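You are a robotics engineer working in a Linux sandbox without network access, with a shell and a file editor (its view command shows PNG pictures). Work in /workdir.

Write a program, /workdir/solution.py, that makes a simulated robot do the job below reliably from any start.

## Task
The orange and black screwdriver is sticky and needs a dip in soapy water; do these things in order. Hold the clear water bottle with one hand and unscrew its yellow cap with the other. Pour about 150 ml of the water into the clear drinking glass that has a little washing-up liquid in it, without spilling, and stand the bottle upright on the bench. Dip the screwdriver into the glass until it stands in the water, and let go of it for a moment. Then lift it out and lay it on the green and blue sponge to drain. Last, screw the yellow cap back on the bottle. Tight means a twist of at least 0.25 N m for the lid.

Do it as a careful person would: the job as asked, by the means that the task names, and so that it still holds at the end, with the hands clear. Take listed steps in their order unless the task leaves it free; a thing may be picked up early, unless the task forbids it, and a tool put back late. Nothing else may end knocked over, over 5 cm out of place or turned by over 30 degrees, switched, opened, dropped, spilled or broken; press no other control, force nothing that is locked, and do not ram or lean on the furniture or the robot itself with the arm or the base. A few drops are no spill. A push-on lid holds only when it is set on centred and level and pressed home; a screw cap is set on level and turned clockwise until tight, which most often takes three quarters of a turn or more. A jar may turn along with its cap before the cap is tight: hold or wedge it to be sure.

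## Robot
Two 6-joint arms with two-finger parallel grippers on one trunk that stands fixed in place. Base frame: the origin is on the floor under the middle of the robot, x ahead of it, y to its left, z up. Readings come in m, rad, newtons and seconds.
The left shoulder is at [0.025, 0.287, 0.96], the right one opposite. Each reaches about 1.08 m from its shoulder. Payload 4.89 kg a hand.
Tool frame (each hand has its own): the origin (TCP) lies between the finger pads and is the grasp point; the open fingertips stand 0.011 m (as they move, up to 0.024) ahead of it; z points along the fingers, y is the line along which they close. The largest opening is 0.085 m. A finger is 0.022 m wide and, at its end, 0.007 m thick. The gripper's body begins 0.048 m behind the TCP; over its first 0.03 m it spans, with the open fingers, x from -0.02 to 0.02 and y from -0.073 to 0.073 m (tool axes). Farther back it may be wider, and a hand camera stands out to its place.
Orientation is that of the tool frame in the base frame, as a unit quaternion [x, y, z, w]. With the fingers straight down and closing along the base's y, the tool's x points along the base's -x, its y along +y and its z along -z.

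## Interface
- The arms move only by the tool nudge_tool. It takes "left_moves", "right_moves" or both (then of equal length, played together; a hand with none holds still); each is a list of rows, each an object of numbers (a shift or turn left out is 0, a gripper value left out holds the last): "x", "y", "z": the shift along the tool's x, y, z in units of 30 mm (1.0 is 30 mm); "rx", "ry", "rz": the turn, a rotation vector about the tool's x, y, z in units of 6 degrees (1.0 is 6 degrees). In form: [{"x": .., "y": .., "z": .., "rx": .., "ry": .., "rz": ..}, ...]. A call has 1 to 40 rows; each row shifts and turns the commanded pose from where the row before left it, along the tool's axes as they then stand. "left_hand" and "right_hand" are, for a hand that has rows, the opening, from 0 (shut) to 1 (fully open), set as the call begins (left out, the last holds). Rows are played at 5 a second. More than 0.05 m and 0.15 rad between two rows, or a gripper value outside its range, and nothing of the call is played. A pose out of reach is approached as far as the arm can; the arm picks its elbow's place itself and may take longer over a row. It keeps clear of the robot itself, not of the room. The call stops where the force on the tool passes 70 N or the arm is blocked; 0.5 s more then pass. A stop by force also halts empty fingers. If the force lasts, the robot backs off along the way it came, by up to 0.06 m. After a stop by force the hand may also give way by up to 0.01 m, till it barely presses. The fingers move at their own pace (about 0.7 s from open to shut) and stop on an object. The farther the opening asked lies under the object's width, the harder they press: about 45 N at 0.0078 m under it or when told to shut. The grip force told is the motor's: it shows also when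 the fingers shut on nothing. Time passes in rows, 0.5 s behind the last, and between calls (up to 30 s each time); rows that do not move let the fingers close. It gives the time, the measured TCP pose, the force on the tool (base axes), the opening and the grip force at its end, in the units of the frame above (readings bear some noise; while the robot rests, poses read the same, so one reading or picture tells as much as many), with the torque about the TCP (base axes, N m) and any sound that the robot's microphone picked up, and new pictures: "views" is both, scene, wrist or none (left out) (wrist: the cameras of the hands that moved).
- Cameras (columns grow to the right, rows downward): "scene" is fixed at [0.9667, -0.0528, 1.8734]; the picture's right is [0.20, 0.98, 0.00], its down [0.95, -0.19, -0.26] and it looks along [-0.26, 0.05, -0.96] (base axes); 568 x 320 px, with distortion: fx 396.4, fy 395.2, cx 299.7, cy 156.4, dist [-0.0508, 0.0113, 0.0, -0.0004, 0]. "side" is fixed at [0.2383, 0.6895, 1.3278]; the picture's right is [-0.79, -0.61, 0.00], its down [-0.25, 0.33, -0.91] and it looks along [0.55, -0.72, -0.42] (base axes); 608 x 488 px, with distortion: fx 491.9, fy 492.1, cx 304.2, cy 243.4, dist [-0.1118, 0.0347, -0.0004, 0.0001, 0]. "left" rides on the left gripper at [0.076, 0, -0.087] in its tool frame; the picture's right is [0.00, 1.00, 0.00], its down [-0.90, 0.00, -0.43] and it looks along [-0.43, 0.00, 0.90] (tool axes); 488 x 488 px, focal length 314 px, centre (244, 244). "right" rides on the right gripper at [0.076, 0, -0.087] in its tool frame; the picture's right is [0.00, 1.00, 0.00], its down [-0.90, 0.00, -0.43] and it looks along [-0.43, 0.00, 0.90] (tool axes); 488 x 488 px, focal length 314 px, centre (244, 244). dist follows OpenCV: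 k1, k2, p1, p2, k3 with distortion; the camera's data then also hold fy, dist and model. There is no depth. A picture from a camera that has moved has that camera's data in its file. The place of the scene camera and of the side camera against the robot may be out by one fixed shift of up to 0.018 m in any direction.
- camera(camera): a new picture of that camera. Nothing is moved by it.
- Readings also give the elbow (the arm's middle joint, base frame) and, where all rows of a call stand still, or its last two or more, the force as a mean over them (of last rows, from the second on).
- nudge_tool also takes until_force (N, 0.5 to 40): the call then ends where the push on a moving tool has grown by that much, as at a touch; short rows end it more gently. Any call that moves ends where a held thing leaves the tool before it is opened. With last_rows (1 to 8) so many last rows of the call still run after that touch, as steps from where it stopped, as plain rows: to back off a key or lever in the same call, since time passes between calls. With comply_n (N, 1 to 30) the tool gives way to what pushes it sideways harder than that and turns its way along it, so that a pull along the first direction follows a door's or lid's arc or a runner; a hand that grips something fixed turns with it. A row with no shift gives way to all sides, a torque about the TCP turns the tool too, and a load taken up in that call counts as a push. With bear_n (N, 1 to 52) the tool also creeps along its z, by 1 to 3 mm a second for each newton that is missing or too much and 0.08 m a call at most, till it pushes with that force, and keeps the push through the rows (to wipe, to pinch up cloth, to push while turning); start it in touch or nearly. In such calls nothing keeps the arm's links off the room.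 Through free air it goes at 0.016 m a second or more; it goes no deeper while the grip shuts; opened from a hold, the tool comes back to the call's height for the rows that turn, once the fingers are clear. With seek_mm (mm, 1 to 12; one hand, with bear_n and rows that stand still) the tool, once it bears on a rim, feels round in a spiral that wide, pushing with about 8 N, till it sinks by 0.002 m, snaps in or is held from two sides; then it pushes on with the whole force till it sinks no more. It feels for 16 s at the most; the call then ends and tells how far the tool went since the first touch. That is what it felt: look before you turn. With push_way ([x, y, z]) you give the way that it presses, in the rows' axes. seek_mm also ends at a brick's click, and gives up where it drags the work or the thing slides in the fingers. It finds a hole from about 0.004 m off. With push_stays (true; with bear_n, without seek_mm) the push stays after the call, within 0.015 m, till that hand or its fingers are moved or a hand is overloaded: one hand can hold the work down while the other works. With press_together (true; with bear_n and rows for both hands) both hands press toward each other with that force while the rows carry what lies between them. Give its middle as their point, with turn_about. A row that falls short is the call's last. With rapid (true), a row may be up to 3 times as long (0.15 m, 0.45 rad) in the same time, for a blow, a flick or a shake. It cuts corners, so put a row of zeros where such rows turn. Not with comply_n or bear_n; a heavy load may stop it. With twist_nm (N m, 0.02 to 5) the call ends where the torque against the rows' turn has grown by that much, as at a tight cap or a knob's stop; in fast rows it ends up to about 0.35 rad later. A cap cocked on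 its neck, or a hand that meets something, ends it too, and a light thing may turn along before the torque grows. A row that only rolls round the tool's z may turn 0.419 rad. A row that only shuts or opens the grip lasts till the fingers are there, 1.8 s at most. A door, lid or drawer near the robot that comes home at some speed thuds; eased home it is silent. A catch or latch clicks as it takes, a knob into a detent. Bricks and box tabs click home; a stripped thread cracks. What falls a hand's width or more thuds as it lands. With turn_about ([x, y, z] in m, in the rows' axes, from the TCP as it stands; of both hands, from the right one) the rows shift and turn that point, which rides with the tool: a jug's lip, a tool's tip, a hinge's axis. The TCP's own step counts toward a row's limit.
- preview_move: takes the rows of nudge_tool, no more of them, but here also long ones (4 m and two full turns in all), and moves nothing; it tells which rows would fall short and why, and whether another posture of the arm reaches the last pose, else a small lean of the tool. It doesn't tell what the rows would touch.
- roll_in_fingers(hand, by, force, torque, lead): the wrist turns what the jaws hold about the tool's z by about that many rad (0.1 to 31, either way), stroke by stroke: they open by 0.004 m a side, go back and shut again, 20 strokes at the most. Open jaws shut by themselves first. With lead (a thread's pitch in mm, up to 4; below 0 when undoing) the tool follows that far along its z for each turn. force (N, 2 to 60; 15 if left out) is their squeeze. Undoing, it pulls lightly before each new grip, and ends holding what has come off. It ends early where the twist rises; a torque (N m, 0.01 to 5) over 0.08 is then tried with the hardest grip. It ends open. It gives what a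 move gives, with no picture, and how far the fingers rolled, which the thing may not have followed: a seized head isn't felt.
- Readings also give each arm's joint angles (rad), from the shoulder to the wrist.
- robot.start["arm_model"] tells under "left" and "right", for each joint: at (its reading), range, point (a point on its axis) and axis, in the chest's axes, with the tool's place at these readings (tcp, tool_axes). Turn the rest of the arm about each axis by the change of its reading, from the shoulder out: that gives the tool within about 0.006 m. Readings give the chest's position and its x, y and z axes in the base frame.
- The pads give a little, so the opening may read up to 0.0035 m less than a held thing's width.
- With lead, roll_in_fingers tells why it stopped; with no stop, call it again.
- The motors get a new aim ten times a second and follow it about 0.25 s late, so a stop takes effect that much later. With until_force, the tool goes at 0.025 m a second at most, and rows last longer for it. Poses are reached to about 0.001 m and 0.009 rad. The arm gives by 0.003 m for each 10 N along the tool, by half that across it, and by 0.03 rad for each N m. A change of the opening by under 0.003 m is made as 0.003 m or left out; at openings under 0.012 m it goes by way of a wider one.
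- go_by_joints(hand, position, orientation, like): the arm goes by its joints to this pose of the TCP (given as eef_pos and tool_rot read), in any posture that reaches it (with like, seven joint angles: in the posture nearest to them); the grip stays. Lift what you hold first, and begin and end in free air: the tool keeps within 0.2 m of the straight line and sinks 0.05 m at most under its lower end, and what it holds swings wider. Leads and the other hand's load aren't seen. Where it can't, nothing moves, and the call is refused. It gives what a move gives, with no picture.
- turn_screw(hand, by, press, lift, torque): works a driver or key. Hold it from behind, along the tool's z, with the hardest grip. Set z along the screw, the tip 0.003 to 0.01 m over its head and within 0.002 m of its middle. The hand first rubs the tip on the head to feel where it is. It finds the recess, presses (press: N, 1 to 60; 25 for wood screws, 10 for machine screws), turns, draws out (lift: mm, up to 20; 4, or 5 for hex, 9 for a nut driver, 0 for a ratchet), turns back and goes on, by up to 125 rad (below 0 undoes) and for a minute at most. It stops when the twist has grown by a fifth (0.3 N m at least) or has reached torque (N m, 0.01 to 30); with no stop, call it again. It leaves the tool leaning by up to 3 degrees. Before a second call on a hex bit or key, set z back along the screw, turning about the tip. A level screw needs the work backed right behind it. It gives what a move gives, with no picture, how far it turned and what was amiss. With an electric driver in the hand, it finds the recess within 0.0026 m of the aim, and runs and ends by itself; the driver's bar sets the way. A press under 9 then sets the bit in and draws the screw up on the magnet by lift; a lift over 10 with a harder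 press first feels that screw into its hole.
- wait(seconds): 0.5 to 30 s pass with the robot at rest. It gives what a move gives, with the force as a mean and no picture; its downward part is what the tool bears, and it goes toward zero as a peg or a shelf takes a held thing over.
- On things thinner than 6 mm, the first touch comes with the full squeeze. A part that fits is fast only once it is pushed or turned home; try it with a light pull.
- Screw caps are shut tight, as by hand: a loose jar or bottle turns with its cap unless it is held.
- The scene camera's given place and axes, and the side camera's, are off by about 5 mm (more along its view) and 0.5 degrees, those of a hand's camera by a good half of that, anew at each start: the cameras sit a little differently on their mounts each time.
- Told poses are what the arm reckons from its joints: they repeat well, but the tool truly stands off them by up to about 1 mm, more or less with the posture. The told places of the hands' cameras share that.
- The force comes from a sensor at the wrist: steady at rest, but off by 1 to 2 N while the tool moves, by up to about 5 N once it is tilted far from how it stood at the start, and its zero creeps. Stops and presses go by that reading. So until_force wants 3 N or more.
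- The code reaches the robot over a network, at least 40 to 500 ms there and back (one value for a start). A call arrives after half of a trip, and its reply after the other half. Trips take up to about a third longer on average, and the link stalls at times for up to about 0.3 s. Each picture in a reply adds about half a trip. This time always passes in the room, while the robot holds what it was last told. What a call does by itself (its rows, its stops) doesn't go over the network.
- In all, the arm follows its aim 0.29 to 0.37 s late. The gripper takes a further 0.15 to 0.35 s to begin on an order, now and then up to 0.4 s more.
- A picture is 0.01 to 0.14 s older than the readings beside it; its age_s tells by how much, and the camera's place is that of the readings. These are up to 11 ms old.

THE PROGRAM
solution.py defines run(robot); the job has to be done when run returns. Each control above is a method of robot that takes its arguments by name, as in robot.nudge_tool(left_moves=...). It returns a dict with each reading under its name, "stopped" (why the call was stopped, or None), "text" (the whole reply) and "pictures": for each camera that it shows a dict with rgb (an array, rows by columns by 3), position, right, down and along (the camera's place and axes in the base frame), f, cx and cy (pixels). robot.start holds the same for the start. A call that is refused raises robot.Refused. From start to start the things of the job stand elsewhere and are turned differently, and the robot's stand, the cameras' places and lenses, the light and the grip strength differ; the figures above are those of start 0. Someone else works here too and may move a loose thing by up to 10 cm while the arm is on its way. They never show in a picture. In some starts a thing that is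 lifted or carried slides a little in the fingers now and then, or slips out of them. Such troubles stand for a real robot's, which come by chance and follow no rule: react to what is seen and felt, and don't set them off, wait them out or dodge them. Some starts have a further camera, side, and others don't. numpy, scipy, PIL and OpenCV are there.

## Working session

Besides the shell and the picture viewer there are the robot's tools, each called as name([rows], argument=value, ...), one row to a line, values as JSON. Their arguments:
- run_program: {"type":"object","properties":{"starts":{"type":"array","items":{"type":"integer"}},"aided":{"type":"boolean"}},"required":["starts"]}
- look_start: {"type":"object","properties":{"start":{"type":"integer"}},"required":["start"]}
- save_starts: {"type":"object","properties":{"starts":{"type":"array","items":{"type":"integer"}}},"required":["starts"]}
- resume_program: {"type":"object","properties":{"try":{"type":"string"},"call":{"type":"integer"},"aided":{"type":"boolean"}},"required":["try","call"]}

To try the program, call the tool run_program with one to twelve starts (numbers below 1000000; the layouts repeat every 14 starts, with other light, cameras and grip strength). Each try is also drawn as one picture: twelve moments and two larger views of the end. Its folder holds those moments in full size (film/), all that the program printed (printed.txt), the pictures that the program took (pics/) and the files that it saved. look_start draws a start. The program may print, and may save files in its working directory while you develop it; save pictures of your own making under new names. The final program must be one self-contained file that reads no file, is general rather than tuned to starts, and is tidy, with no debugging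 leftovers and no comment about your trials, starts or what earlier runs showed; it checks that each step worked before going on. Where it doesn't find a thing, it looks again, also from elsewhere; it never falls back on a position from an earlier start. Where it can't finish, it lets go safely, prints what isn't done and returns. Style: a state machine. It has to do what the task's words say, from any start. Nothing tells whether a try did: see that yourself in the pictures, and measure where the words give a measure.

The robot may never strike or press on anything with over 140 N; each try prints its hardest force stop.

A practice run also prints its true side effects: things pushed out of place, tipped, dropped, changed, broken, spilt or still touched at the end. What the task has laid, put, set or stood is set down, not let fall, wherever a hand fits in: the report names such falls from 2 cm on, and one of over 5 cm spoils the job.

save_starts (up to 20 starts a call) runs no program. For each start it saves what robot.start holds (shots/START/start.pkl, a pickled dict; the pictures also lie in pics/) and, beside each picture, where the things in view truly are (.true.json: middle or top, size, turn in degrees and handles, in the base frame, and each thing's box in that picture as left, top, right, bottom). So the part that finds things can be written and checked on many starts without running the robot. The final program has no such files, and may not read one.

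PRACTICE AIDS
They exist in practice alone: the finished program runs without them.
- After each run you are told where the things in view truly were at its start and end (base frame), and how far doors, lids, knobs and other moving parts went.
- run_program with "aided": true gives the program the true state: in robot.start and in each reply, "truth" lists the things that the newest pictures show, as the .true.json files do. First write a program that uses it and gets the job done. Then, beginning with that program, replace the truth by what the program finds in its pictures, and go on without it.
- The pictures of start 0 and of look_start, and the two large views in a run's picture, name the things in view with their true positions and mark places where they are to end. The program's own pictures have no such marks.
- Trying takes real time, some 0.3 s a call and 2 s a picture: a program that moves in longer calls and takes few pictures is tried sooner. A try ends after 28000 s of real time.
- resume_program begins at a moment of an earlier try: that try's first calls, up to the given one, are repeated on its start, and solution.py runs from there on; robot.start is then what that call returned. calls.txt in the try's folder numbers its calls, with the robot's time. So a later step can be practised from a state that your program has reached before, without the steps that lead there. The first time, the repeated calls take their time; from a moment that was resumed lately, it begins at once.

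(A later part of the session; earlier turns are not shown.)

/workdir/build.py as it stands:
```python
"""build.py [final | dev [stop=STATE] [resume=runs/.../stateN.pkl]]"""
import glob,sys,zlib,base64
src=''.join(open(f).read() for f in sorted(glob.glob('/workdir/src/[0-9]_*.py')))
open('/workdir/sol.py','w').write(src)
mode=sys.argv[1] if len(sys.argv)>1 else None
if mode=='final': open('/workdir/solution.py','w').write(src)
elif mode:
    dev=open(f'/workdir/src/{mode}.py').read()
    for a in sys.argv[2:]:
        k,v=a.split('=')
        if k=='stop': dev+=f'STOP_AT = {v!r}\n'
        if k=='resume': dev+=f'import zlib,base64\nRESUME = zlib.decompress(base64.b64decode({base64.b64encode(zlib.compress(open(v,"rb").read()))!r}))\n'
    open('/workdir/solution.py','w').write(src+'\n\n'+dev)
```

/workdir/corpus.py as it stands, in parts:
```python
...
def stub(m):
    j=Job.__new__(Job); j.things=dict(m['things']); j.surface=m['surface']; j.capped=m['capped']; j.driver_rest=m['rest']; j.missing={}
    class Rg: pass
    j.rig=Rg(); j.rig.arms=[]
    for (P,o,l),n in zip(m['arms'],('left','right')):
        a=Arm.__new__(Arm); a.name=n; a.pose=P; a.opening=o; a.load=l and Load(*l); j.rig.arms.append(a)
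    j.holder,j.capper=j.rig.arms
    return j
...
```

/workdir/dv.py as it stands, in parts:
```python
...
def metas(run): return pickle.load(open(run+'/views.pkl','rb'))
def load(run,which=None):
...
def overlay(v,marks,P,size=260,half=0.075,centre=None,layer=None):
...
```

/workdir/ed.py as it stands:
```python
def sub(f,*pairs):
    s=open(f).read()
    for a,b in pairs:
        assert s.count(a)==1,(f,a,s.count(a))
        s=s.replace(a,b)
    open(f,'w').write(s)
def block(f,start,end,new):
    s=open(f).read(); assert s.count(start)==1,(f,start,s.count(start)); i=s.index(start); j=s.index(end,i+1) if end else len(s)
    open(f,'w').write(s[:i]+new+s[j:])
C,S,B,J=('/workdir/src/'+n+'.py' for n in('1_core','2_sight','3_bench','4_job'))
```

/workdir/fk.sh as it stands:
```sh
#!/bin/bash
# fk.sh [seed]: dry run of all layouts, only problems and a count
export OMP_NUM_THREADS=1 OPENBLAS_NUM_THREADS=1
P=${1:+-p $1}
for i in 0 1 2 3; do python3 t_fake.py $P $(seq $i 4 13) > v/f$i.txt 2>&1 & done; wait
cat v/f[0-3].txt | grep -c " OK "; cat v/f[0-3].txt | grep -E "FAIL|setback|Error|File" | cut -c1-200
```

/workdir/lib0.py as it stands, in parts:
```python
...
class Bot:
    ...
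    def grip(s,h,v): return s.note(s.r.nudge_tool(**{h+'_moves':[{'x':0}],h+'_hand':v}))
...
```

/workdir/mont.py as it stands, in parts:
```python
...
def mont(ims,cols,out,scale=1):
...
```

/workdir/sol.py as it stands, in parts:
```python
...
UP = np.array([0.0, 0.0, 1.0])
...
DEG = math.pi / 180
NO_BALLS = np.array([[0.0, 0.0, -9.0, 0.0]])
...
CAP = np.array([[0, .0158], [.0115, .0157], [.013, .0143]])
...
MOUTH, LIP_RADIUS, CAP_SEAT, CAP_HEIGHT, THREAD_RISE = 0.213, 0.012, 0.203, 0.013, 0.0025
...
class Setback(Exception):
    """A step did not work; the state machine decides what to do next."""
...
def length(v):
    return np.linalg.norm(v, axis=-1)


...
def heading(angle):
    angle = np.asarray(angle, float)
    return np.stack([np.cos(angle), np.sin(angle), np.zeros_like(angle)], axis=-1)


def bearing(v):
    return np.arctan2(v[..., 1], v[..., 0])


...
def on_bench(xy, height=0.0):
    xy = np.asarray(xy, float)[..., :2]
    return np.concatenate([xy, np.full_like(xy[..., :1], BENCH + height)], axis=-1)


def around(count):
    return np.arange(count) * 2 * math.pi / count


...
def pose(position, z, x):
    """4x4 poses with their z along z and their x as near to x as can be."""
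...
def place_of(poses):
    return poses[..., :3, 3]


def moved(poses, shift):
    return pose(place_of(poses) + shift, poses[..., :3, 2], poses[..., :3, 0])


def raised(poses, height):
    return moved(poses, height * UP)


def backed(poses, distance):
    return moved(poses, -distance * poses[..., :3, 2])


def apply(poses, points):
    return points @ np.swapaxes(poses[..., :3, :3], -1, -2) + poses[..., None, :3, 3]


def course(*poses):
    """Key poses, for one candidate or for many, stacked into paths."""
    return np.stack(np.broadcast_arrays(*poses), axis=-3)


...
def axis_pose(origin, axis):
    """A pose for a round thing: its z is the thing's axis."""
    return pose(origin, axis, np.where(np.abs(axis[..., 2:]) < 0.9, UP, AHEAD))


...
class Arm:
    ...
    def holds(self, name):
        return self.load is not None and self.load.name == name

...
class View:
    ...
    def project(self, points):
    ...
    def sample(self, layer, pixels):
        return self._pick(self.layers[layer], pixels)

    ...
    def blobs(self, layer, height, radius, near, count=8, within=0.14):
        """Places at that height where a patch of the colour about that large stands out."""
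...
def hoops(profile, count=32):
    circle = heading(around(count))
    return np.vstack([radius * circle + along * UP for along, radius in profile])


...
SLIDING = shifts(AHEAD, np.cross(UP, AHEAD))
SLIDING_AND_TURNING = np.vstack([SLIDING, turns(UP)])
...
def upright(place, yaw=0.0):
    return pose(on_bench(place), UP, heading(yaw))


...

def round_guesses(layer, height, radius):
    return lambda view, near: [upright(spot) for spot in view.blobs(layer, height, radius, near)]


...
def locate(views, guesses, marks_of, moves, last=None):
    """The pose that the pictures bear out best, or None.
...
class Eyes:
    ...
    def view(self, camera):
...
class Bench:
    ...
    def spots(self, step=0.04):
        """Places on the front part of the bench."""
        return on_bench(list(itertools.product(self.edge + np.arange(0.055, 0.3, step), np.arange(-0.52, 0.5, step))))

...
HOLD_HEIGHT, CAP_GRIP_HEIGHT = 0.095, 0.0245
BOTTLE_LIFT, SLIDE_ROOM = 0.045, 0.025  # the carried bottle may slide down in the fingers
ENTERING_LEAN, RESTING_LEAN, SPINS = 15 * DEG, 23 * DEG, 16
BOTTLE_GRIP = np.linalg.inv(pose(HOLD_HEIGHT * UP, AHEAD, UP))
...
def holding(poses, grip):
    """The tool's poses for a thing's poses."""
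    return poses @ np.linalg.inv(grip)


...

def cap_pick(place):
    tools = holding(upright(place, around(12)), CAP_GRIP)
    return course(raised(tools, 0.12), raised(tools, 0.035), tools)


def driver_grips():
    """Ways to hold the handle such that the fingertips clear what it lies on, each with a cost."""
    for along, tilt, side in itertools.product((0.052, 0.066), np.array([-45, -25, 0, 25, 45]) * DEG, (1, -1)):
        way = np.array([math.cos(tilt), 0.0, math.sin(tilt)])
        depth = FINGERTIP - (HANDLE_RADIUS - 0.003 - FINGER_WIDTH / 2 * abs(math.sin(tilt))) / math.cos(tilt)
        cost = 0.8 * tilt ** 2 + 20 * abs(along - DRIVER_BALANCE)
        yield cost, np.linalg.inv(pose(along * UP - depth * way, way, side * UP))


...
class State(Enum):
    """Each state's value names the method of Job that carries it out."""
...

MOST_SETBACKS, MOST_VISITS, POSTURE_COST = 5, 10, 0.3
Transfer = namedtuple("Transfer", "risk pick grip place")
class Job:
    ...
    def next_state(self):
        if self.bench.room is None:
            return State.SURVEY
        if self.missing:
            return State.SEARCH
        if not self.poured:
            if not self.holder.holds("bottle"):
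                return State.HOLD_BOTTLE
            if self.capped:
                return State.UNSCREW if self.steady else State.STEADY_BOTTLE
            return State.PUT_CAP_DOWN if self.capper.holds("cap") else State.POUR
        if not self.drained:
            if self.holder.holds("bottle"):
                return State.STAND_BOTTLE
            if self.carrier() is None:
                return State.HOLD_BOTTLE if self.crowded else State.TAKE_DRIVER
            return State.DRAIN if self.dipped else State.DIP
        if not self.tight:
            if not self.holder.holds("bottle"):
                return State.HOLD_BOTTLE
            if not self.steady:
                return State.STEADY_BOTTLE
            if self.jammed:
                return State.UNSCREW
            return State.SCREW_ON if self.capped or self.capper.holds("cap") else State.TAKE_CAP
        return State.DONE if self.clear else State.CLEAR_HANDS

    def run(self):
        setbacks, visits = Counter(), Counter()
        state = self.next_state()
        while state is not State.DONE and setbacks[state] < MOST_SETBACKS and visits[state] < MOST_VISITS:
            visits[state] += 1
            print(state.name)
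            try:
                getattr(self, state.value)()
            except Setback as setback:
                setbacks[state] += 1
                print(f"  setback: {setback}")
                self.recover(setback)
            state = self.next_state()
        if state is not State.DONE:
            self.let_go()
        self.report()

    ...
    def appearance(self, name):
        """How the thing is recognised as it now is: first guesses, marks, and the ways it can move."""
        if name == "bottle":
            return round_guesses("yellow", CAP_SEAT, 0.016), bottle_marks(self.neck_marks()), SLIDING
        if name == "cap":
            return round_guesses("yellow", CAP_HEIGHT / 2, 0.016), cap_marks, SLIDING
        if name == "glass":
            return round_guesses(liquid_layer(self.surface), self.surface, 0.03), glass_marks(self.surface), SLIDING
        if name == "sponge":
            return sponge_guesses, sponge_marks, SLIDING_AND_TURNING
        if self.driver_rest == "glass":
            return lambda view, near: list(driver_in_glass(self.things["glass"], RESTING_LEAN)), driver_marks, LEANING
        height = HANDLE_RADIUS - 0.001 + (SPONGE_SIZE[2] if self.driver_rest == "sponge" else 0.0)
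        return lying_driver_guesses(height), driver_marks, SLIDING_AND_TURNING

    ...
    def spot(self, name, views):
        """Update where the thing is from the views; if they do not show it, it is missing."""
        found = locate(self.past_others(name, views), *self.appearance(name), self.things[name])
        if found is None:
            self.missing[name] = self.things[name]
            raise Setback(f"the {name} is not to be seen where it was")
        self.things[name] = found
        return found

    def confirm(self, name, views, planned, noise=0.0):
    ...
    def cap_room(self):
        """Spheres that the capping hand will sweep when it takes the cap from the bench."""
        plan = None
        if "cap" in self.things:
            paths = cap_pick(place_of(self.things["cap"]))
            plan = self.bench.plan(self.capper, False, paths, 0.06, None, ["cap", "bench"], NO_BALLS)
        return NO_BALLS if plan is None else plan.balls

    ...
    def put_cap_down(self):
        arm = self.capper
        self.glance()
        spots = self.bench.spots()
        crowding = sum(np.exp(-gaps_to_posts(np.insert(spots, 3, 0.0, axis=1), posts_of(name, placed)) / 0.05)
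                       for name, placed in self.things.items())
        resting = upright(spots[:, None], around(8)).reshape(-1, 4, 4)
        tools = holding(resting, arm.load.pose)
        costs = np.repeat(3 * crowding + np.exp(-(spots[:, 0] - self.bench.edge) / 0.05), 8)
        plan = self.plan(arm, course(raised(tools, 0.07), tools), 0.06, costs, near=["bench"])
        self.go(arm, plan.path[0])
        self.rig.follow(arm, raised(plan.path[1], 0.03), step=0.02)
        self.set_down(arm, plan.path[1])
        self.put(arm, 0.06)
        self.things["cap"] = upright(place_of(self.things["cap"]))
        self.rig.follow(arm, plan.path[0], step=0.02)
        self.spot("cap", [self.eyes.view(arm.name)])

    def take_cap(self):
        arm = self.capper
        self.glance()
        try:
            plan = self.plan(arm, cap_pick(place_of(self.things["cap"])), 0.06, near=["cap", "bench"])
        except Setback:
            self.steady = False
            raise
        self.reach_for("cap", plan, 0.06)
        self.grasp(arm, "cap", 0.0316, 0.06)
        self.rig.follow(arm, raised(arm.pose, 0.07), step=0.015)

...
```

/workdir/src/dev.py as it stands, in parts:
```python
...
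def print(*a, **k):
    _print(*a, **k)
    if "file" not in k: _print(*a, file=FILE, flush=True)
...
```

```bash
cd /workdir && sed -n 48,70p runs/021_start123/log.txt | cut -c1-190; sed -n 300,470p runs/021_start123/log.txt | grep -v "locate q\|^   view [0-9]* [a-z]*$" | cut -c1-170
```

```text
   view 9 right
   locate q [1.0]
   neck err [-2.8  0.1 -0.5] tilt 0
   #28 t=57.2 nudge_tool right {'right_moves': 7} [0.7138 0.1019 0.9777] F [-0.2  0.1  0.2] w 0.0605 
   #29 t=92.0 roll_in_fingers right {'by': -14, 'force': 40, 'torque': 1.5, 'lead': -3} [0.7139 0.1027 0.9862] F [-0.2  0.  -0.4] w 0.0312 it has come off its thread and is still held
       {'fingers rolled': -6.283, 'strokes': 3} [0.01, -0.01, 0.0] [0.1, 0.34, -0.64] [4.9, 1.6, 2.0]
   #30 t=94.5 nudge_tool right {'right_moves': 9} [0.7139 0.1027 1.0465] F [-0.1  0.4 -0.1] w 0.0312 
 after UNSCREW #30 cpu 3 {'glass': [0.848, -0.066], 'sponge': [0.702, 0.35], 'driver': [0.932, -0.267]}
PUT_CAP_DOWN
   view 10 scene
   #32 t=103.0 nudge_tool right {'right_moves': 38} [ 0.848  -0.5206  0.8842] F [-0.2 -0.2  0.3] w 0.0 stopped in row 38 (right hand): the held thing left the tool; the commanded pose is now
      TEXT ['heard: thud']
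 after PUT_CAP_DOWN #32 cpu 3 {'glass': [0.848, -0.066], 'sponge': [0.702, 0.35], 'driver': [0.932, -0.267]}
  setback: the cap slipped out of the fingers
   #33 t=107.0 nudge_tool right {'right_moves': 16} [ 0.5201 -0.44    1.1694] F [ 0.3  0.  -0.4] w 0.0 
SEARCH
   #34 t=108.7 nudge_tool right {'right_moves': 1, 'right_hand': 1.0} [ 0.5199 -0.44    1.1695] F [-0.4 -0.1  0.3] w 0.0852 
   #35 t=110.9 nudge_tool right {'right_moves': 7} [ 0.6797 -0.4292  1.1292] F [-0.6 -0.1  0.3] w 0.0852 
   view 11 right
   #37 t=113.8 nudge_tool right {'right_moves': 10} [ 0.679  -0.1605  1.1312] F [ 0.1 -0.5  0.3] w 0.0852 
   view 12 right
   #39 t=116.8 nudge_tool right {'right_moves': 10} [0.5609 0.0602 1.13  ] F [ 0.  -0.1  0.2] w 0.0852 
   view 13 right
TAKE_CAP
   #188 t=385.3 nudge_tool right {'right_moves': 1, 'right_hand': 0.7058823529411764} [ 0.52   -0.4389  1.1713] F [-0.3  0.3  0.2] w 0.0605 
   #189 t=389.1 nudge_tool right {'right_moves': 15} [ 0.8493 -0.5199  0.8943] F [-0.6  0.   0.3] w 0.0605 
   spot cap [ 0.8504 -0.5173  0.75  ] moved [1.8 2.9 0. ] err [1.4 1.7 0.5] tilt 180
   #191 t=393.4 nudge_tool right {'right_moves': 8, 'until_force': 10} [ 0.8505 -0.5172  0.8098] F [-0.5  0.   0.4] w 0.0605 
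   spot cap [ 0.8509 -0.5171  0.75  ] moved [0.4 0.2 0. ] err [1.9 1.9 0.5] tilt 180
   #193 t=395.7 nudge_tool right {'right_moves': 3, 'until_force': 10} [ 0.8503 -0.5171  0.7741] F [-0.2  0.2  0.5] w 0.0605 
   #194 t=397.3 nudge_tool right {'right_moves': 1, 'right_hand': 0.0} [ 0.8506 -0.5169  0.7742] F [-0.4  0.   0.3] w 0.0317 
   #195 t=399.4 nudge_tool right {'right_moves': 7} [ 0.8505 -0.5172  0.8442] F [-0.3  0.3  0. ] w 0.0317 
 after TAKE_CAP #195 cpu 12 {'glass': [0.85, -0.066], 'sponge': [0.701, 0.352], 'driver': [0.631, 0.334]}
SCREW_ON
   #196 t=403.7 nudge_tool right {'right_moves': 38} [ 0.7695 -0.2029  0.9654] F [0.  0.  0.4] w 0.0 stopped in row 19 (right hand): the held thing left the tool; the com
      TEXT ['heard: thud']
 after SCREW_ON #196 cpu 12 {'glass': [0.85, -0.066], 'sponge': [0.701, 0.352], 'driver': [0.631, 0.334]}
  setback: the cap slipped out of the fingers
   #197 t=407.3 nudge_tool right {'right_moves': 14} [ 0.5199 -0.4399  1.1703] F [0.1 0.3 0. ] w 0.0 
SEARCH
   #198 t=409.3 nudge_tool right {'right_moves': 1, 'right_hand': 1.0} [ 0.5201 -0.4399  1.1699] F [0.  0.4 0. ] w 0.0852 
   #199 t=411.6 nudge_tool right {'right_moves': 8} [ 0.6804 -0.3197  1.2199] F [-0.5  0.2 -0.1] w 0.0852 
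   #201 t=414.7 nudge_tool right {'right_moves': 10} [ 0.6796 -0.0504  1.2198] F [-0.3  0.2  0.1] w 0.0852 
   #203 t=418.6 nudge_tool right {'right_moves': 15} [ 0.5207 -0.4405  1.1683] F [-0.4  0.3  0.5] w 0.0852 
 after SEARCH #204 cpu 12 {'glass': [0.85, -0.066], 'sponge': [0.701, 0.352], 'driver': [0.631, 0.334], 'cap': [0.777, -0.236]}
TAKE_CAP
   #206 t=420.6 nudge_tool right {'right_moves': 1, 'right_hand': 0.7058823529411764} [ 0.5208 -0.4403  1.1684] F [-0.6  0.3  0. ] w 0.06 
   #207 t=424.5 nudge_tool right {'right_moves': 15} [ 0.7765 -0.234   0.8948] F [-0.6  0.1  0.2] w 0.06 
   spot cap [ 0.7782 -0.2354  0.75  ] moved [1.1 0.9 0. ] err [0.2 1.6 0.5] tilt 180
   #209 t=428.8 nudge_tool right {'right_moves': 8, 'until_force': 10} [ 0.7787 -0.2363  0.8099] F [-0.1  0.1  0.4] w 0.06 
   spot cap [ 0.7796 -0.2351  0.75  ] moved [1.3 0.3 0. ] err [1.6 1.9 0.5] tilt 180
   #211 t=431.1 nudge_tool right {'right_moves': 3, 'until_force': 10} [ 0.7795 -0.235   0.7745] F [-0.1  0.1 -0.2] w 0.06 
   #212 t=432.6 nudge_tool right {'right_moves': 1, 'right_hand': 0.0} [ 0.7794 -0.2351  0.7743] F [0.  0.3 0.2] w 0.0317 
   #213 t=434.8 nudge_tool right {'right_moves': 7} [ 0.7796 -0.2349  0.8442] F [-0.5  0.1 -0.1] w 0.0317 
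 after TAKE_CAP #213 cpu 13 {'glass': [0.85, -0.066], 'sponge': [0.701, 0.352], 'driver': [0.631, 0.334]}
SCREW_ON
   #214 t=441.1 nudge_tool right {'right_moves': 28} [0.687  0.1208 1.0369] F [-0.5 -0.3  0.3] w 0.0317 
   neck err [-0.2 -1.1 -0.5] tilt 1
   #216 t=447.1 nudge_tool right {'right_moves': 25} [0.6889 0.1195 1.0378] F [-0.3  0.1  0. ] w 0.0317 
   neck err [-1.5 -0.8 -0.5] tilt 1
   inspect cap True moved [0. 0. 0.] deg 0.0 before err [-3.2  0.5 -0. ] tilt 179 after err [-3.2  0.5 -0. ] tilt 179
   #219 t=449.8 nudge_tool right {'right_moves': 8, 'until_force': 5.0} [0.6883 0.1194 1.0017] F [-0.3  0.2  0.4] w 0.0317 
   #220 t=452.5 nudge_tool right {'right_moves': 23, 'until_force': 4.0} [0.6882 0.1196 0.9874] F [-0.2  0.1  1. ] w 0.0317 stopped in row 10 (right hand): the force on t
   #221 t=469.8 nudge_tool right {'right_moves': 3, 'bear_n': 8, 'seek_mm': 4} [0.6889 0.1197 0.9875] F [-2.1  0.1  8.2] w 0.0317 
   #222 t=472.4 nudge_tool right {'right_moves': 9} [0.6892 0.1189 1.0435] F [-0.3 -0.2 -0.3] w 0.0317 
   #224 t=480.0 nudge_tool right {'right_moves': 33} [ 0.8493 -0.3592  0.8457] F [-0.4  0.2 -0.2] w 0.0312 
   #225 t=481.5 nudge_tool right {'right_moves': 5} [ 0.8474 -0.3604  0.805 ] F [-1.   0.4  0.4] w 0.0 stopped in row 5 (right hand): the held thing left the tool; the co
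 after PUT_CAP_DOWN #225 cpu 13 {'glass': [0.85, -0.066], 'sponge': [0.701, 0.352], 'driver': [0.631, 0.334]}
 after SCREW_ON #225 cpu 13 {'glass': [0.85, -0.066], 'sponge': [0.701, 0.352], 'driver': [0.631, 0.334]}
  setback: the cap slipped out of the fingers
   #226 t=487.8 nudge_tool right {'right_moves': 27} [ 0.5197 -0.4397  1.1699] F [0.  0.1 0.1] w 0.0 
SEARCH
   #227 t=489.5 nudge_tool right {'right_moves': 1, 'right_hand': 1.0} [ 0.5198 -0.4396  1.17  ] F [-0.1  0.2 -0.3] w 0.0852 
   #228 t=491.7 nudge_tool right {'right_moves': 7} [ 0.6799 -0.3703  1.1798] F [-0.5  0.1 -0.2] w 0.0852 
   #230 t=494.6 nudge_tool right {'right_moves': 10} [ 0.6794 -0.0996  1.1794] F [-0.1 -0.1  0.1] w 0.0852 
   #232 t=497.5 nudge_tool right {'right_moves': 10} [0.5602 0.12   1.1801] F [-0.1  0.   0. ] w 0.0852 
   #234 t=502.2 nudge_tool right {'right_moves': 19} [ 0.5195 -0.4395  1.1689] F [-0.3  0.3 -0.5] w 0.0852 
 after SEARCH #235 cpu 14 {'glass': [0.85, -0.066], 'sponge': [0.701, 0.352], 'driver': [0.631, 0.334], 'cap': [0.85, -0.368]}
TAKE_CAP
   #237 t=504.0 nudge_tool right {'right_moves': 1, 'right_hand': 0.7058823529411764} [ 0.5194 -0.4396  1.1688] F [-0.3  0.3 -0.2] w 0.06 
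   #238 t=507.9 nudge_tool right {'right_moves': 15} [ 0.851  -0.3682  0.8935] F [-0.4  0.5  0.2] w 0.06 
   spot cap [ 0.8519 -0.3679  0.75  ] moved [1.6 0.2 0. ] err [0.9 0.1 0.5] tilt 180
   #240 t=512.2 nudge_tool right {'right_moves': 8, 'until_force': 10} [ 0.8515 -0.3682  0.8104] F [-0.1  0.4  0.6] w 0.06 
   spot cap [ 0.8527 -0.3683  0.75  ] moved [ 0.8 -0.4  0. ] err [ 1.7 -0.3  0.5] tilt 180
   #242 t=514.5 nudge_tool right {'right_moves': 3, 'until_force': 10} [ 0.8524 -0.3683  0.7738] F [-0.7  0.4  0. ] w 0.06 
   #243 t=516.7 nudge_tool right {'right_moves': 1, 'right_hand': 0.0} [ 0.8524 -0.3684  0.7739] F [-0.3  0.2  0.3] w 0.0312 
   #244 t=518.5 nudge_tool right {'right_moves': 7} [ 0.8529 -0.3686  0.8424] F [-0.3  0.  -0.3] w 0.0 stopped in row 7 (right hand): the held thing left the tool; the co
 after TAKE_CAP #244 cpu 14 {'glass': [0.85, -0.066], 'sponge': [0.701, 0.352], 'driver': [0.631, 0.334]}
  setback: the cap slipped out of the fingers
   #245 t=522.5 nudge_tool right {'right_moves': 16} [ 0.5196 -0.4399  1.1697] F [-0.2  0.3 -0.3] w 0.0 
SEARCH
   #246 t=524.5 nudge_tool right {'right_moves': 1, 'right_hand': 1.0} [ 0.5196 -0.44    1.1698] F [-0.1  0.5 -0.5] w 0.0852 
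   #247 t=526.6 nudge_tool right {'right_moves': 7} [ 0.681  -0.4297  1.1306] F [-0.3  0.5 -0.2] w 0.0852 
   #249 t=529.6 nudge_tool right {'right_moves': 10} [ 0.6781 -0.1599  1.1308] F [-0.4  0.1  0. ] w 0.0852 
   #251 t=532.5 nudge_tool right {'right_moves': 10} [0.5611 0.0606 1.1298] F [-0.1  0.1  0. ] w 0.0852 
   #253 t=536.9 nudge_tool right {'right_moves': 17} [ 0.5195 -0.4407  1.1694] F [-0.1  0.4  0.3] w 0.0852 
 after SEARCH #254 cpu 14 {'glass': [0.85, -0.066], 'sponge': [0.701, 0.352], 'driver': [0.631, 0.334], 'cap': [0.863, -0.38]}
TAKE_CAP
   #256 t=538.9 nudge_tool right {'right_moves': 1, 'right_hand': 0.7058823529411764} [ 0.5195 -0.4405  1.1694] F [-0.3  0.4  0.1] w 0.06 
   #257 t=542.7 nudge_tool right {'right_moves': 15} [ 0.8643 -0.3793  0.8949] F [-0.6  0.3  0.1] w 0.06 
   spot cap [ 0.8638 -0.3797  0.75  ] moved [0.4 0.2 0. ] err [-0.2 -0.7  0.5] tilt 180
   #259 t=547.0 nudge_tool right {'right_moves': 8, 'until_force': 10} [ 0.864  -0.3802  0.8098] F [-0.5  0.2  0.3] w 0.06 
   spot cap [ 0.8642 -0.3808  0.75  ] moved [ 0.5 -1.2  0. ] err [ 0.2 -1.8  0.5] tilt 180
   #261 t=549.4 nudge_tool right {'right_moves': 3, 'until_force': 10} [ 0.8642 -0.3814  0.7747] F [-0.4  0.1  0.5] w 0.06 
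   #262 t=550.9 nudge_tool right {'right_moves': 1, 'right_hand': 0.0} [ 0.8642 -0.3817  0.775 ] F [-0.1  0.8  0.7] w 0.0312 
   #263 t=553.0 nudge_tool right {'right_moves': 7} [ 0.8644 -0.3811  0.8445] F [-0.2  0.2 -0.2] w 0.0312 
 after TAKE_CAP #263 cpu 15 {'glass': [0.85, -0.066], 'sponge': [0.701, 0.352], 'driver': [0.631, 0.334]}
SCREW_ON
   #264 t=560.6 nudge_tool right {'right_moves': 34} [0.6873 0.1183 1.0371] F [-0.5  0.5  0.3] w 0.0307 
   neck err [-0.2 -0.9 -0.5] tilt 0
   #266 t=566.6 nudge_tool right {'right_moves': 25} [0.6889 0.1191 1.0374] F [-0.1  0.4  0. ] w 0.0307 
   neck err [-1.8 -0.5 -0.6] tilt 0
   inspect cap True moved [0. 0. 0.] deg 0.0 before err [-3.2  0.1  0.9] tilt 180 after err [-3.2  0.1  0.9] tilt 180
   #269 t=569.0 nudge_tool right {'right_moves': 7, 'until_force': 5.0} [0.6869 0.1188 1.0037] F [0.  0.2 0.3] w 0.0307 
   #270 t=571.7 nudge_tool right {'right_moves': 23, 'until_force': 4.0} [0.6868 0.1193 0.9888] F [-0.2 -0.1  1.4] w 0.0307 stopped in row 11 (right hand): the force on t
   #271 t=589.1 nudge_tool right {'right_moves': 3, 'bear_n': 8, 'seek_mm': 4} [0.687  0.1188 0.9887] F [-0.9  1.5  9.1] w 0.0307 
   #272 t=591.6 nudge_tool right {'right_moves': 9} [0.687  0.1175 1.0443] F [-0.3  0.  -0.3] w 0.0307 
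   #274 t=599.8 nudge_tool right {'right_moves': 36} [ 0.8081 -0.4391  0.8459] F [ 0.   0.2 -0.2] w 0.0307 
   #275 t=601.5 nudge_tool right {'right_moves': 5} [ 0.8064 -0.4395  0.8054] F [-0.2 -0.2  0.2] w 0.0307 
   #276 t=602.9 nudge_tool right {'right_moves': 3, 'until_force': 5.0} [ 0.8063 -0.4394  0.7943] F [-0.3 -0.1  0.2] w 0.0307 
   #277 t=605.9 nudge_tool right {'right_moves': 23, 'until_force': 4.0} [ 0.8066 -0.4392  0.7758] F [0.2 0.1 0.7] w 0.0307 stopped in row 12 (right hand): the force on t
   #278 t=607.4 nudge_tool right {'right_moves': 1, 'right_hand': 0.7058823529411764} [ 0.8066 -0.4392  0.7758] F [0.  0.  0.1] w 0.06 
   #279 t=609.3 nudge_tool right {'right_moves': 6} [ 0.8062 -0.4391  0.8454] F [-0.1  0.2 -0.5] w 0.06 
   spot cap [ 0.8071 -0.4402  0.75  ] moved [ 0.1 -0.4  0. ] err [-1.9  2.8  0.5] tilt 180
 after PUT_CAP_DOWN #280 cpu 15 {'glass': [0.85, -0.066], 'sponge': [0.701, 0.352], 'driver': [0.631, 0.334], 'cap': [0.807, -0.44]}
 after SCREW_ON #280 cpu 15 {'glass': [0.85, -0.066], 'sponge': [0.701, 0.352], 'driver': [0.631, 0.334], 'cap': [0.807, -0.44]}
  setback: the cap has not sunk onto the thread
   #281 t=615.7 nudge_tool right {'right_moves': 27} [ 0.5189 -0.4413  1.1691] F [-0.5  0.2 -0.8] w 0.06 
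TAKE_CAP
   #283 t=616.8 nudge_tool right {'right_moves': 1, 'right_hand': 0.7058823529411764} [ 0.519  -0.4413  1.169 ] F [-0.3  0.  -0.6] w 0.06 
   #284 t=620.4 nudge_tool right {'right_moves': 14} [ 0.8062 -0.4407  0.8934] F [-0.2  0.1 -0.3] w 0.06 
   spot cap [ 0.8104 -0.4418  0.75  ] moved [ 3.2 -1.6  0. ] err [1.4 1.2 0.5] tilt 180
   #286 t=624.6 nudge_tool right {'right_moves': 8, 'until_force': 10} [ 0.8098 -0.4412  0.8093] F [0.1 0.2 0.6] w 0.06 
   spot cap [ 0.8108 -0.4421  0.75  ] moved [ 0.4 -0.3  0. ] err [1.8 0.9 0.5] tilt 180
   #288 t=626.9 nudge_tool right {'right_moves': 3, 'until_force': 10} [ 0.8113 -0.4422  0.7746] F [ 0.2  0.3 -0.3] w 0.06 
   #289 t=628.6 nudge_tool right {'right_moves': 1, 'right_hand': 0.0} [ 0.8112 -0.4421  0.7745] F [-0.2  0.1  0.1] w 0.0317 
   #290 t=630.8 nudge_tool right {'right_moves': 7} [ 0.8111 -0.4421  0.8444] F [-0.2  0.2 -0.7] w 0.0317 
 after TAKE_CAP #290 cpu 16 {'glass': [0.85, -0.066], 'sponge': [0.701, 0.352], 'driver': [0.631, 0.334]}
SCREW_ON
   #291 t=638.8 nudge_tool right {'right_moves': 36} [0.6879 0.1174 1.0384] F [-0.3  0.4 -0.4] w 0.0317 
```

```bash
cd /workdir && cat > t_cap.py <<'E'
from corpus import *
def cap_views(runs):
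    for r in runs:
        L=metas(r); idx=[i for i,m in enumerate(L) if m['camera']=='right' and m['state'] in('TAKE_CAP','PUT_CAP_DOWN','POUR') and 'cap' in m['things'] and 'lid' in m['truth'] and not m['arms'][1][2] and length(place_of(m['arms'][1][0]-m['things']['cap']))<0.17]
        for v,m in load(r,idx): yield r,v,m,m['truth']['lid']
if __name__=='__main__':
    ims=[]
    C=list(cap_views(['runs/021_start123']))
    for r,v,m,t in C[:8]:
        ims.append(overlay(v,None,upright(np.array(t['centre'])),180,0.025,np.array(t['centre'])))
    for r in sorted(glob.glob('runs/02[01]_*'))[:24:2]:
        for r,v,m,t in list(cap_views([r]))[-2:]:
            ims.append(overlay(v,None,upright(np.array(t['centre'])),180,0.025,np.array(t['centre'])))
    mont(ims,8,'v/cap.png')
E
python3 t_cap.py
```

```text
(no output)
```

View /workdir/v/cap.png

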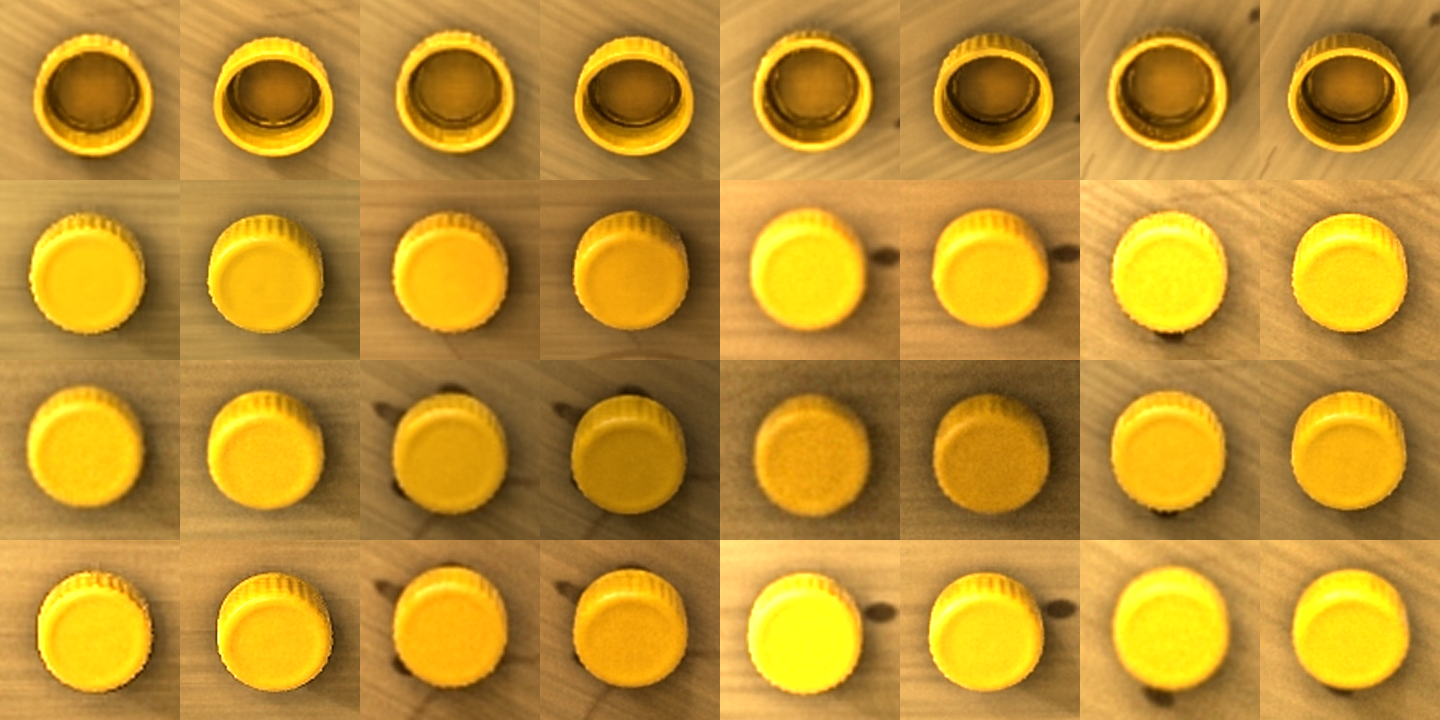

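```bash
cd /workdir && cat > t_cap2.py <<'E'
from t_cap import *
from multiprocessing import Pool
def hollow(view,placed):
    rim,inside=(view.sample("shade",view.project(apply(placed,hoops([[CAP_HEIGHT,r] for r in radii])))) for radii in((.013,.0145),(.003,.006,.009)))
    return np.percentile(rim,75)-np.percentile(inside,25)
def work(r):
    out=[]
    for r,v,m,t in cap_views([r]):
        j=stub(m); P=locate([v],*j.appearance('cap'),m['things']['cap'])
        if P is not None: out.append((t['tilt'],hollow(v,P),length(v.place-place_of(P)),int(r[-3:])))
    return out
if __name__=='__main__':
    a=np.array(sum(Pool(4).map(work,sorted(glob.glob('runs/02[01]_*')+glob.glob('runs/012_*'))),[]))
    u=a[a[:,0]<10]; print(len(u),u[:,1].min(),u[:,1].max()); print(a[a[:,0]>10])
E
python3 t_cap2.py
```

```text
91 0.1071605384349823 0.3435130715370178
[[180.      1.504   0.242 123.   ]
 [180.      1.872   0.164 123.   ]
 [180.      1.329   0.242 123.   ]
 [180.      1.857   0.164 123.   ]
 [180.      1.513   0.241 123.   ]
 [180.      2.367   0.164 123.   ]
 [180.      1.635   0.242 123.   ]
 [180.      2.299   0.164 123.   ]
 [180.      1.97    0.195 123.   ]
 [180.      1.475   0.242 123.   ]
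 [180.      2.209   0.163 123.   ]]
```

```bash
cd /workdir && cp -r src src_bak_0600 && cat > e1.py <<'E'
from ed import *
sub(S,('''def round_guesses(layer, height, radius):''','''def cap_lying(place, axis):
    """The cap on the bench with its middle over the place: upright, on its side or upside down."""
    middle = on_bench(place) + np.interp(np.abs(axis[..., 2:]), [0, 1], [CAP[0, 1], CAP_HEIGHT / 2]) * UP
    return axis_pose(middle - CAP_HEIGHT / 2 * axis, axis)


def cap_middle(placed):
    return place_of(placed) + CAP_HEIGHT / 2 * placed[..., :3, 2]


def cap_guesses(view, near):
    return [cap_lying(spot, axis) for spot in view.blobs("yellow", CAP_HEIGHT / 2, 0.016, near, 5)
            for axis in (UP, *heading(around(8)[:4]))]


def cap_way_round(view, placed, last):
    """The cap's pose with its top at the right end. Upside down, it shows a dark hollow in a bright rim."""
    axis, middle = placed[:3, 2], cap_middle(placed)
    if abs(axis[2]) < 0.5:
        return cap_lying(middle, math.copysign(1, axis @ last[:3, 2]) * axis)
    rim, inside = (view.sample("shade", view.project(on_bench(middle) + hoops([[CAP_HEIGHT, r] for r in radii])))
                   for radii in ((0.013, 0.0145), (0.003, 0.006, 0.009)))
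    return cap_lying(middle, -UP if np.percentile(rim, 75) - np.percentile(inside, 25) > 0.75 else UP)


def round_guesses(layer, height, radius):'''))
block(B,'def cap_pick(place):','def driver_grips(','''def slanted(place, yaws, slant):
    """Tool poses that point down and, by the slant, toward the yaws; the camera is on that side."""
    return pose(place, np.sin(slant) * heading(yaws) - np.cos(slant) * UP, heading(yaws))


def upright_slant(grip):
    """The slant of the tool at which a cap in this grip is upright."""
    return math.atan2(grip[0, 2], -grip[2, 2])


def cap_pick(placed):
    """Paths to the cap, and their costs. One that is not upright is best taken at a slant, to be tipped."""
    axis, middle = placed[:3, 2], cap_middle(placed)
    yaws, aside = (around(12), 0.006) if abs(axis[2]) > 0.5 else (bearing(-axis)[None], -0.006)
    tools, costs = backed(slanted(middle, yaws, 0.0), CAP_GRIP_HEIGHT - CAP_HEIGHT / 2), 0.0
    if axis[2] < 0.5:
        tipping = backed(slanted(middle, yaws, TIPPING_SLANT), 0.021)
        tools = np.concatenate([tools, moved(tipping, aside * tipping[:, :3, 0])])
        costs = np.repeat([3.0, 0.0], len(yaws))
    return course(backed(tools, 0.12), backed(tools, 0.035), tools), costs


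def cap_onto(places, yaws, grip):
    """Tool paths that set the cap down, tipped if it was taken at a slant; last, the way to take it again."""
    slant = (upright_slant(grip) + math.pi / 4) % (math.pi / 2) - math.pi / 4
    tools = slanted(places[:, None], yaws, slant)
    held = tools @ grip
    resting = cap_lying(place_of(tools), held[..., :3, 2])
    tools = moved(tools, place_of(resting - held))
    again = slanted(cap_middle(resting), yaws, TIPPING_SLANT * (resting[..., 2, 2:3] < 0.5))
    return course(raised(tools, 0.07), tools, backed(again, 0.03)).reshape(-1, 3, 4, 4)


''')
sub(B,('ENTERING_LEAN, RESTING_LEAN, SPINS = 15 * DEG, 23 * DEG, 16','TIPPING_SLANT, ENTERING_LEAN, RESTING_LEAN, SPINS = 50 * DEG, 15 * DEG, 23 * DEG, 16'))
sub(J,('''            return round_guesses("yellow", CAP_HEIGHT / 2, 0.016), cap_marks, SLIDING
''','''            return cap_guesses, cap_marks, SLIDING_AND_TURNING
'''),
('''            raise Setback(f"the {name} is not to be seen where it was")
        self.things[name] = found
        return found
''','''            raise Setback(f"the {name} is not to be seen where it was")
        self.things[name] = cap_way_round(views[0], found, self.things[name]) if name == "cap" else found
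        return self.things[name]
'''),
('''            paths = cap_pick(place_of(self.things["cap"]))
            plan = self.bench.plan(self.capper, False, paths, 0.06, None, ["cap", "bench"], NO_BALLS)
''','''            paths, costs = cap_pick(self.things["cap"])
            plan = self.bench.plan(self.capper, False, paths, 0.06, None, ["cap", "bench"], NO_BALLS, costs)
'''),
('''        resting = upright(spots[:, None], around(8)).reshape(-1, 4, 4)
        tools = holding(resting, arm.load.pose)
        costs = np.repeat(3 * crowding + np.exp(-(spots[:, 0] - self.bench.edge) / 0.05), 8)
        plan = self.plan(arm, course(raised(tools, 0.07), tools), 0.06, costs, near=["bench"])
''','''        costs = 3 * crowding + np.exp(-(spots[:, 0] - self.bench.edge) / 0.05) + 0.3 * length(spots - place_of(arm.pose))
        plan = self.plan(arm, cap_onto(spots, around(8), arm.load.pose), 0.06, np.repeat(costs, 8), near=["bench"])
'''),
('''        self.things["cap"] = upright(place_of(self.things["cap"]))
''','''        self.things["cap"] = cap_lying(cap_middle(self.things["cap"]), self.things["cap"][:3, 2])
'''),
('''        try:
            plan = self.plan(arm, cap_pick(place_of(self.things["cap"])), 0.06, near=["cap", "bench"])
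''','''        paths, costs = cap_pick(self.things["cap"])
        try:
            plan = self.plan(arm, paths, 0.06, costs, postures=[False], near=["cap", "bench"])
'''),
('''            return State.SCREW_ON if self.capped or self.capper.holds("cap") else State.TAKE_CAP
''','''            if self.capper.holds("cap"):
                return State.PUT_CAP_DOWN if abs(upright_slant(self.capper.load.pose)) > 0.3 else State.SCREW_ON
            return State.SCREW_ON if self.capped else State.TAKE_CAP
'''),
('MOST_SETBACKS, MOST_VISITS, POSTURE_COST = 5, 10, 0.3','MOST_SETBACKS, MOST_VISITS, POSTURE_COST = 6, 20, 0.3'),
('''                getattr(self, state.value)()
''','''                getattr(self, state.value)()
                setbacks[state] = 0
'''))
E
python3 e1.py && python3 build.py && ./fk.sh && ls runs/021_start123/*.pkl | tr '\n' ' ' && grep -n "^2[0-9][0-9] \|^20[0-9]" runs/021_start123/calls.txt | sed -n 1,8p | cut -c1-150
```

```text
14
runs/021_start123/state122.pkl runs/021_start123/state13.pkl runs/021_start123/state133.pkl runs/021_start123/state142.pkl runs/021_start123/state156.pkl runs/021_start123/state168.pkl runs/021_start123/state178.pkl runs/021_start123/state186.pkl runs/021_start123/state195.pkl runs/021_start123/state196.pkl runs/021_start123/state204.pkl runs/021_start123/state213.pkl runs/021_start123/state22.pkl runs/021_start123/state225.pkl runs/021_start123/state235.pkl runs/021_start123/state244.pkl runs/021_start123/state254.pkl runs/021_start123/state263.pkl runs/021_start123/state280.pkl runs/021_start123/state290.pkl runs/021_start123/state30.pkl runs/021_start123/state307.pkl runs/021_start123/state317.pkl runs/021_start123/state32.pkl runs/021_start123/state335.pkl runs/021_start123/state345.pkl runs/021_start123/state353.pkl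 runs/021_start123/state364.pkl runs/021_start123/state42.pkl runs/021_start123/views.pkl 200:200 411.7 s camera
201:201 414.7 s nudge_tool
202:202 414.8 s camera
203:203 418.6 s nudge_tool
204:204 418.7 s camera
205:205 419.0 s camera
206:206 420.6 s nudge_tool
207:207 424.5 s nudge_tool
```

```bash
cd /workdir && python3 build.py dev resume=runs/021_start123/state204.pkl
```

```text
(no output)
```

resume_program(try="021_start123", call=204, aided=true)

```text
start 123: the program ran to its end; ended at 668 s after 120 calls; force stops 0; side effects: none; picture: runs/022_start123/film.png
truly, at the start (base frame, m): water bottle middle [0.714, 0.102, 0.856], turned -109.0 degrees; drinking glass middle [0.851, -0.066, 0.805], turned -5.0 degrees; repair bench top top [1.01, -0.02, 0.75], turned 0.0 degrees; cross screwdriver middle [0.857, -0.336, 0.765], turned -139.0 degrees; sponge middle [0.701, 0.351, 0.766]; lid middle [0.714, 0.102, 0.96], turned -110.0 degrees
truly, at the end (base frame, m): water bottle middle [0.689, 0.12, 0.856], turned -85.0 degrees; drinking glass middle [0.851, -0.066, 0.805], turned -5.0 degrees; repair bench top top [1.01, -0.02, 0.75], turned 0.0 degrees; cross screwdriver middle [0.732, 0.358, 0.794], turned 15.0 degrees; sponge middle [0.701, 0.351, 0.766]; lid middle [0.689, 0.12, 0.96], turned 9.0 degrees
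truly, parts that move: pedal footswitch slides from 0 (shut) to 3 (open) mm: -0 at the start, -0 to -0 on the way, -0 at the end; echo mix knob turns from 0 (shut) to 270 (open) degrees: 0 at the start, 0 to 0 on the way, 0 at the end; echo time knob turns from 0 (shut) to 270 (open) degrees: 0 at the start, 0 to 0 on the way, 0 at the end; tape rewind key slides from 0 (shut) to 4 (open) mm: -0 at the start, -0 to -0 on the way, -0 at the end; tape play key slides from 0 (shut) to 4 (open) mm: -0 at the start, -0 to -0 on the way, -0 at the end; tape stop key slides from 0 (shut) to 4 (open) mm: -0 at the start, -0 to -0 on the way, -0 at the end; tape record key slides from 0 (shut) to 4 (open) mm: -0 at the start, -0 to -0 on the way, -0 at the end; tape volume knob turns from 0 (shut) to 270 (open) degrees: 0 at the start, 0 to 0 on the way, 0 at the end
TAKE_CAP
  setback: the cap is not where the plan had it
TAKE_CAP
PUT_CAP_DOWN
TAKE_CAP
  setback: the cap is not where the plan had it
TAKE_CAP
  setback: the cap is not where the plan had it
TAKE_CAP
PUT_CAP_DOWN
TAKE_CAP
PUT_CAP_DOWN
TAKE_CAP
  setback: the cap is not where the plan had it
TAKE_CAP
PUT_CAP_DOWN
TAKE_CAP
SCREW_ON
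CLEAR_HANDS
Done, with about 150 ml poured.
```

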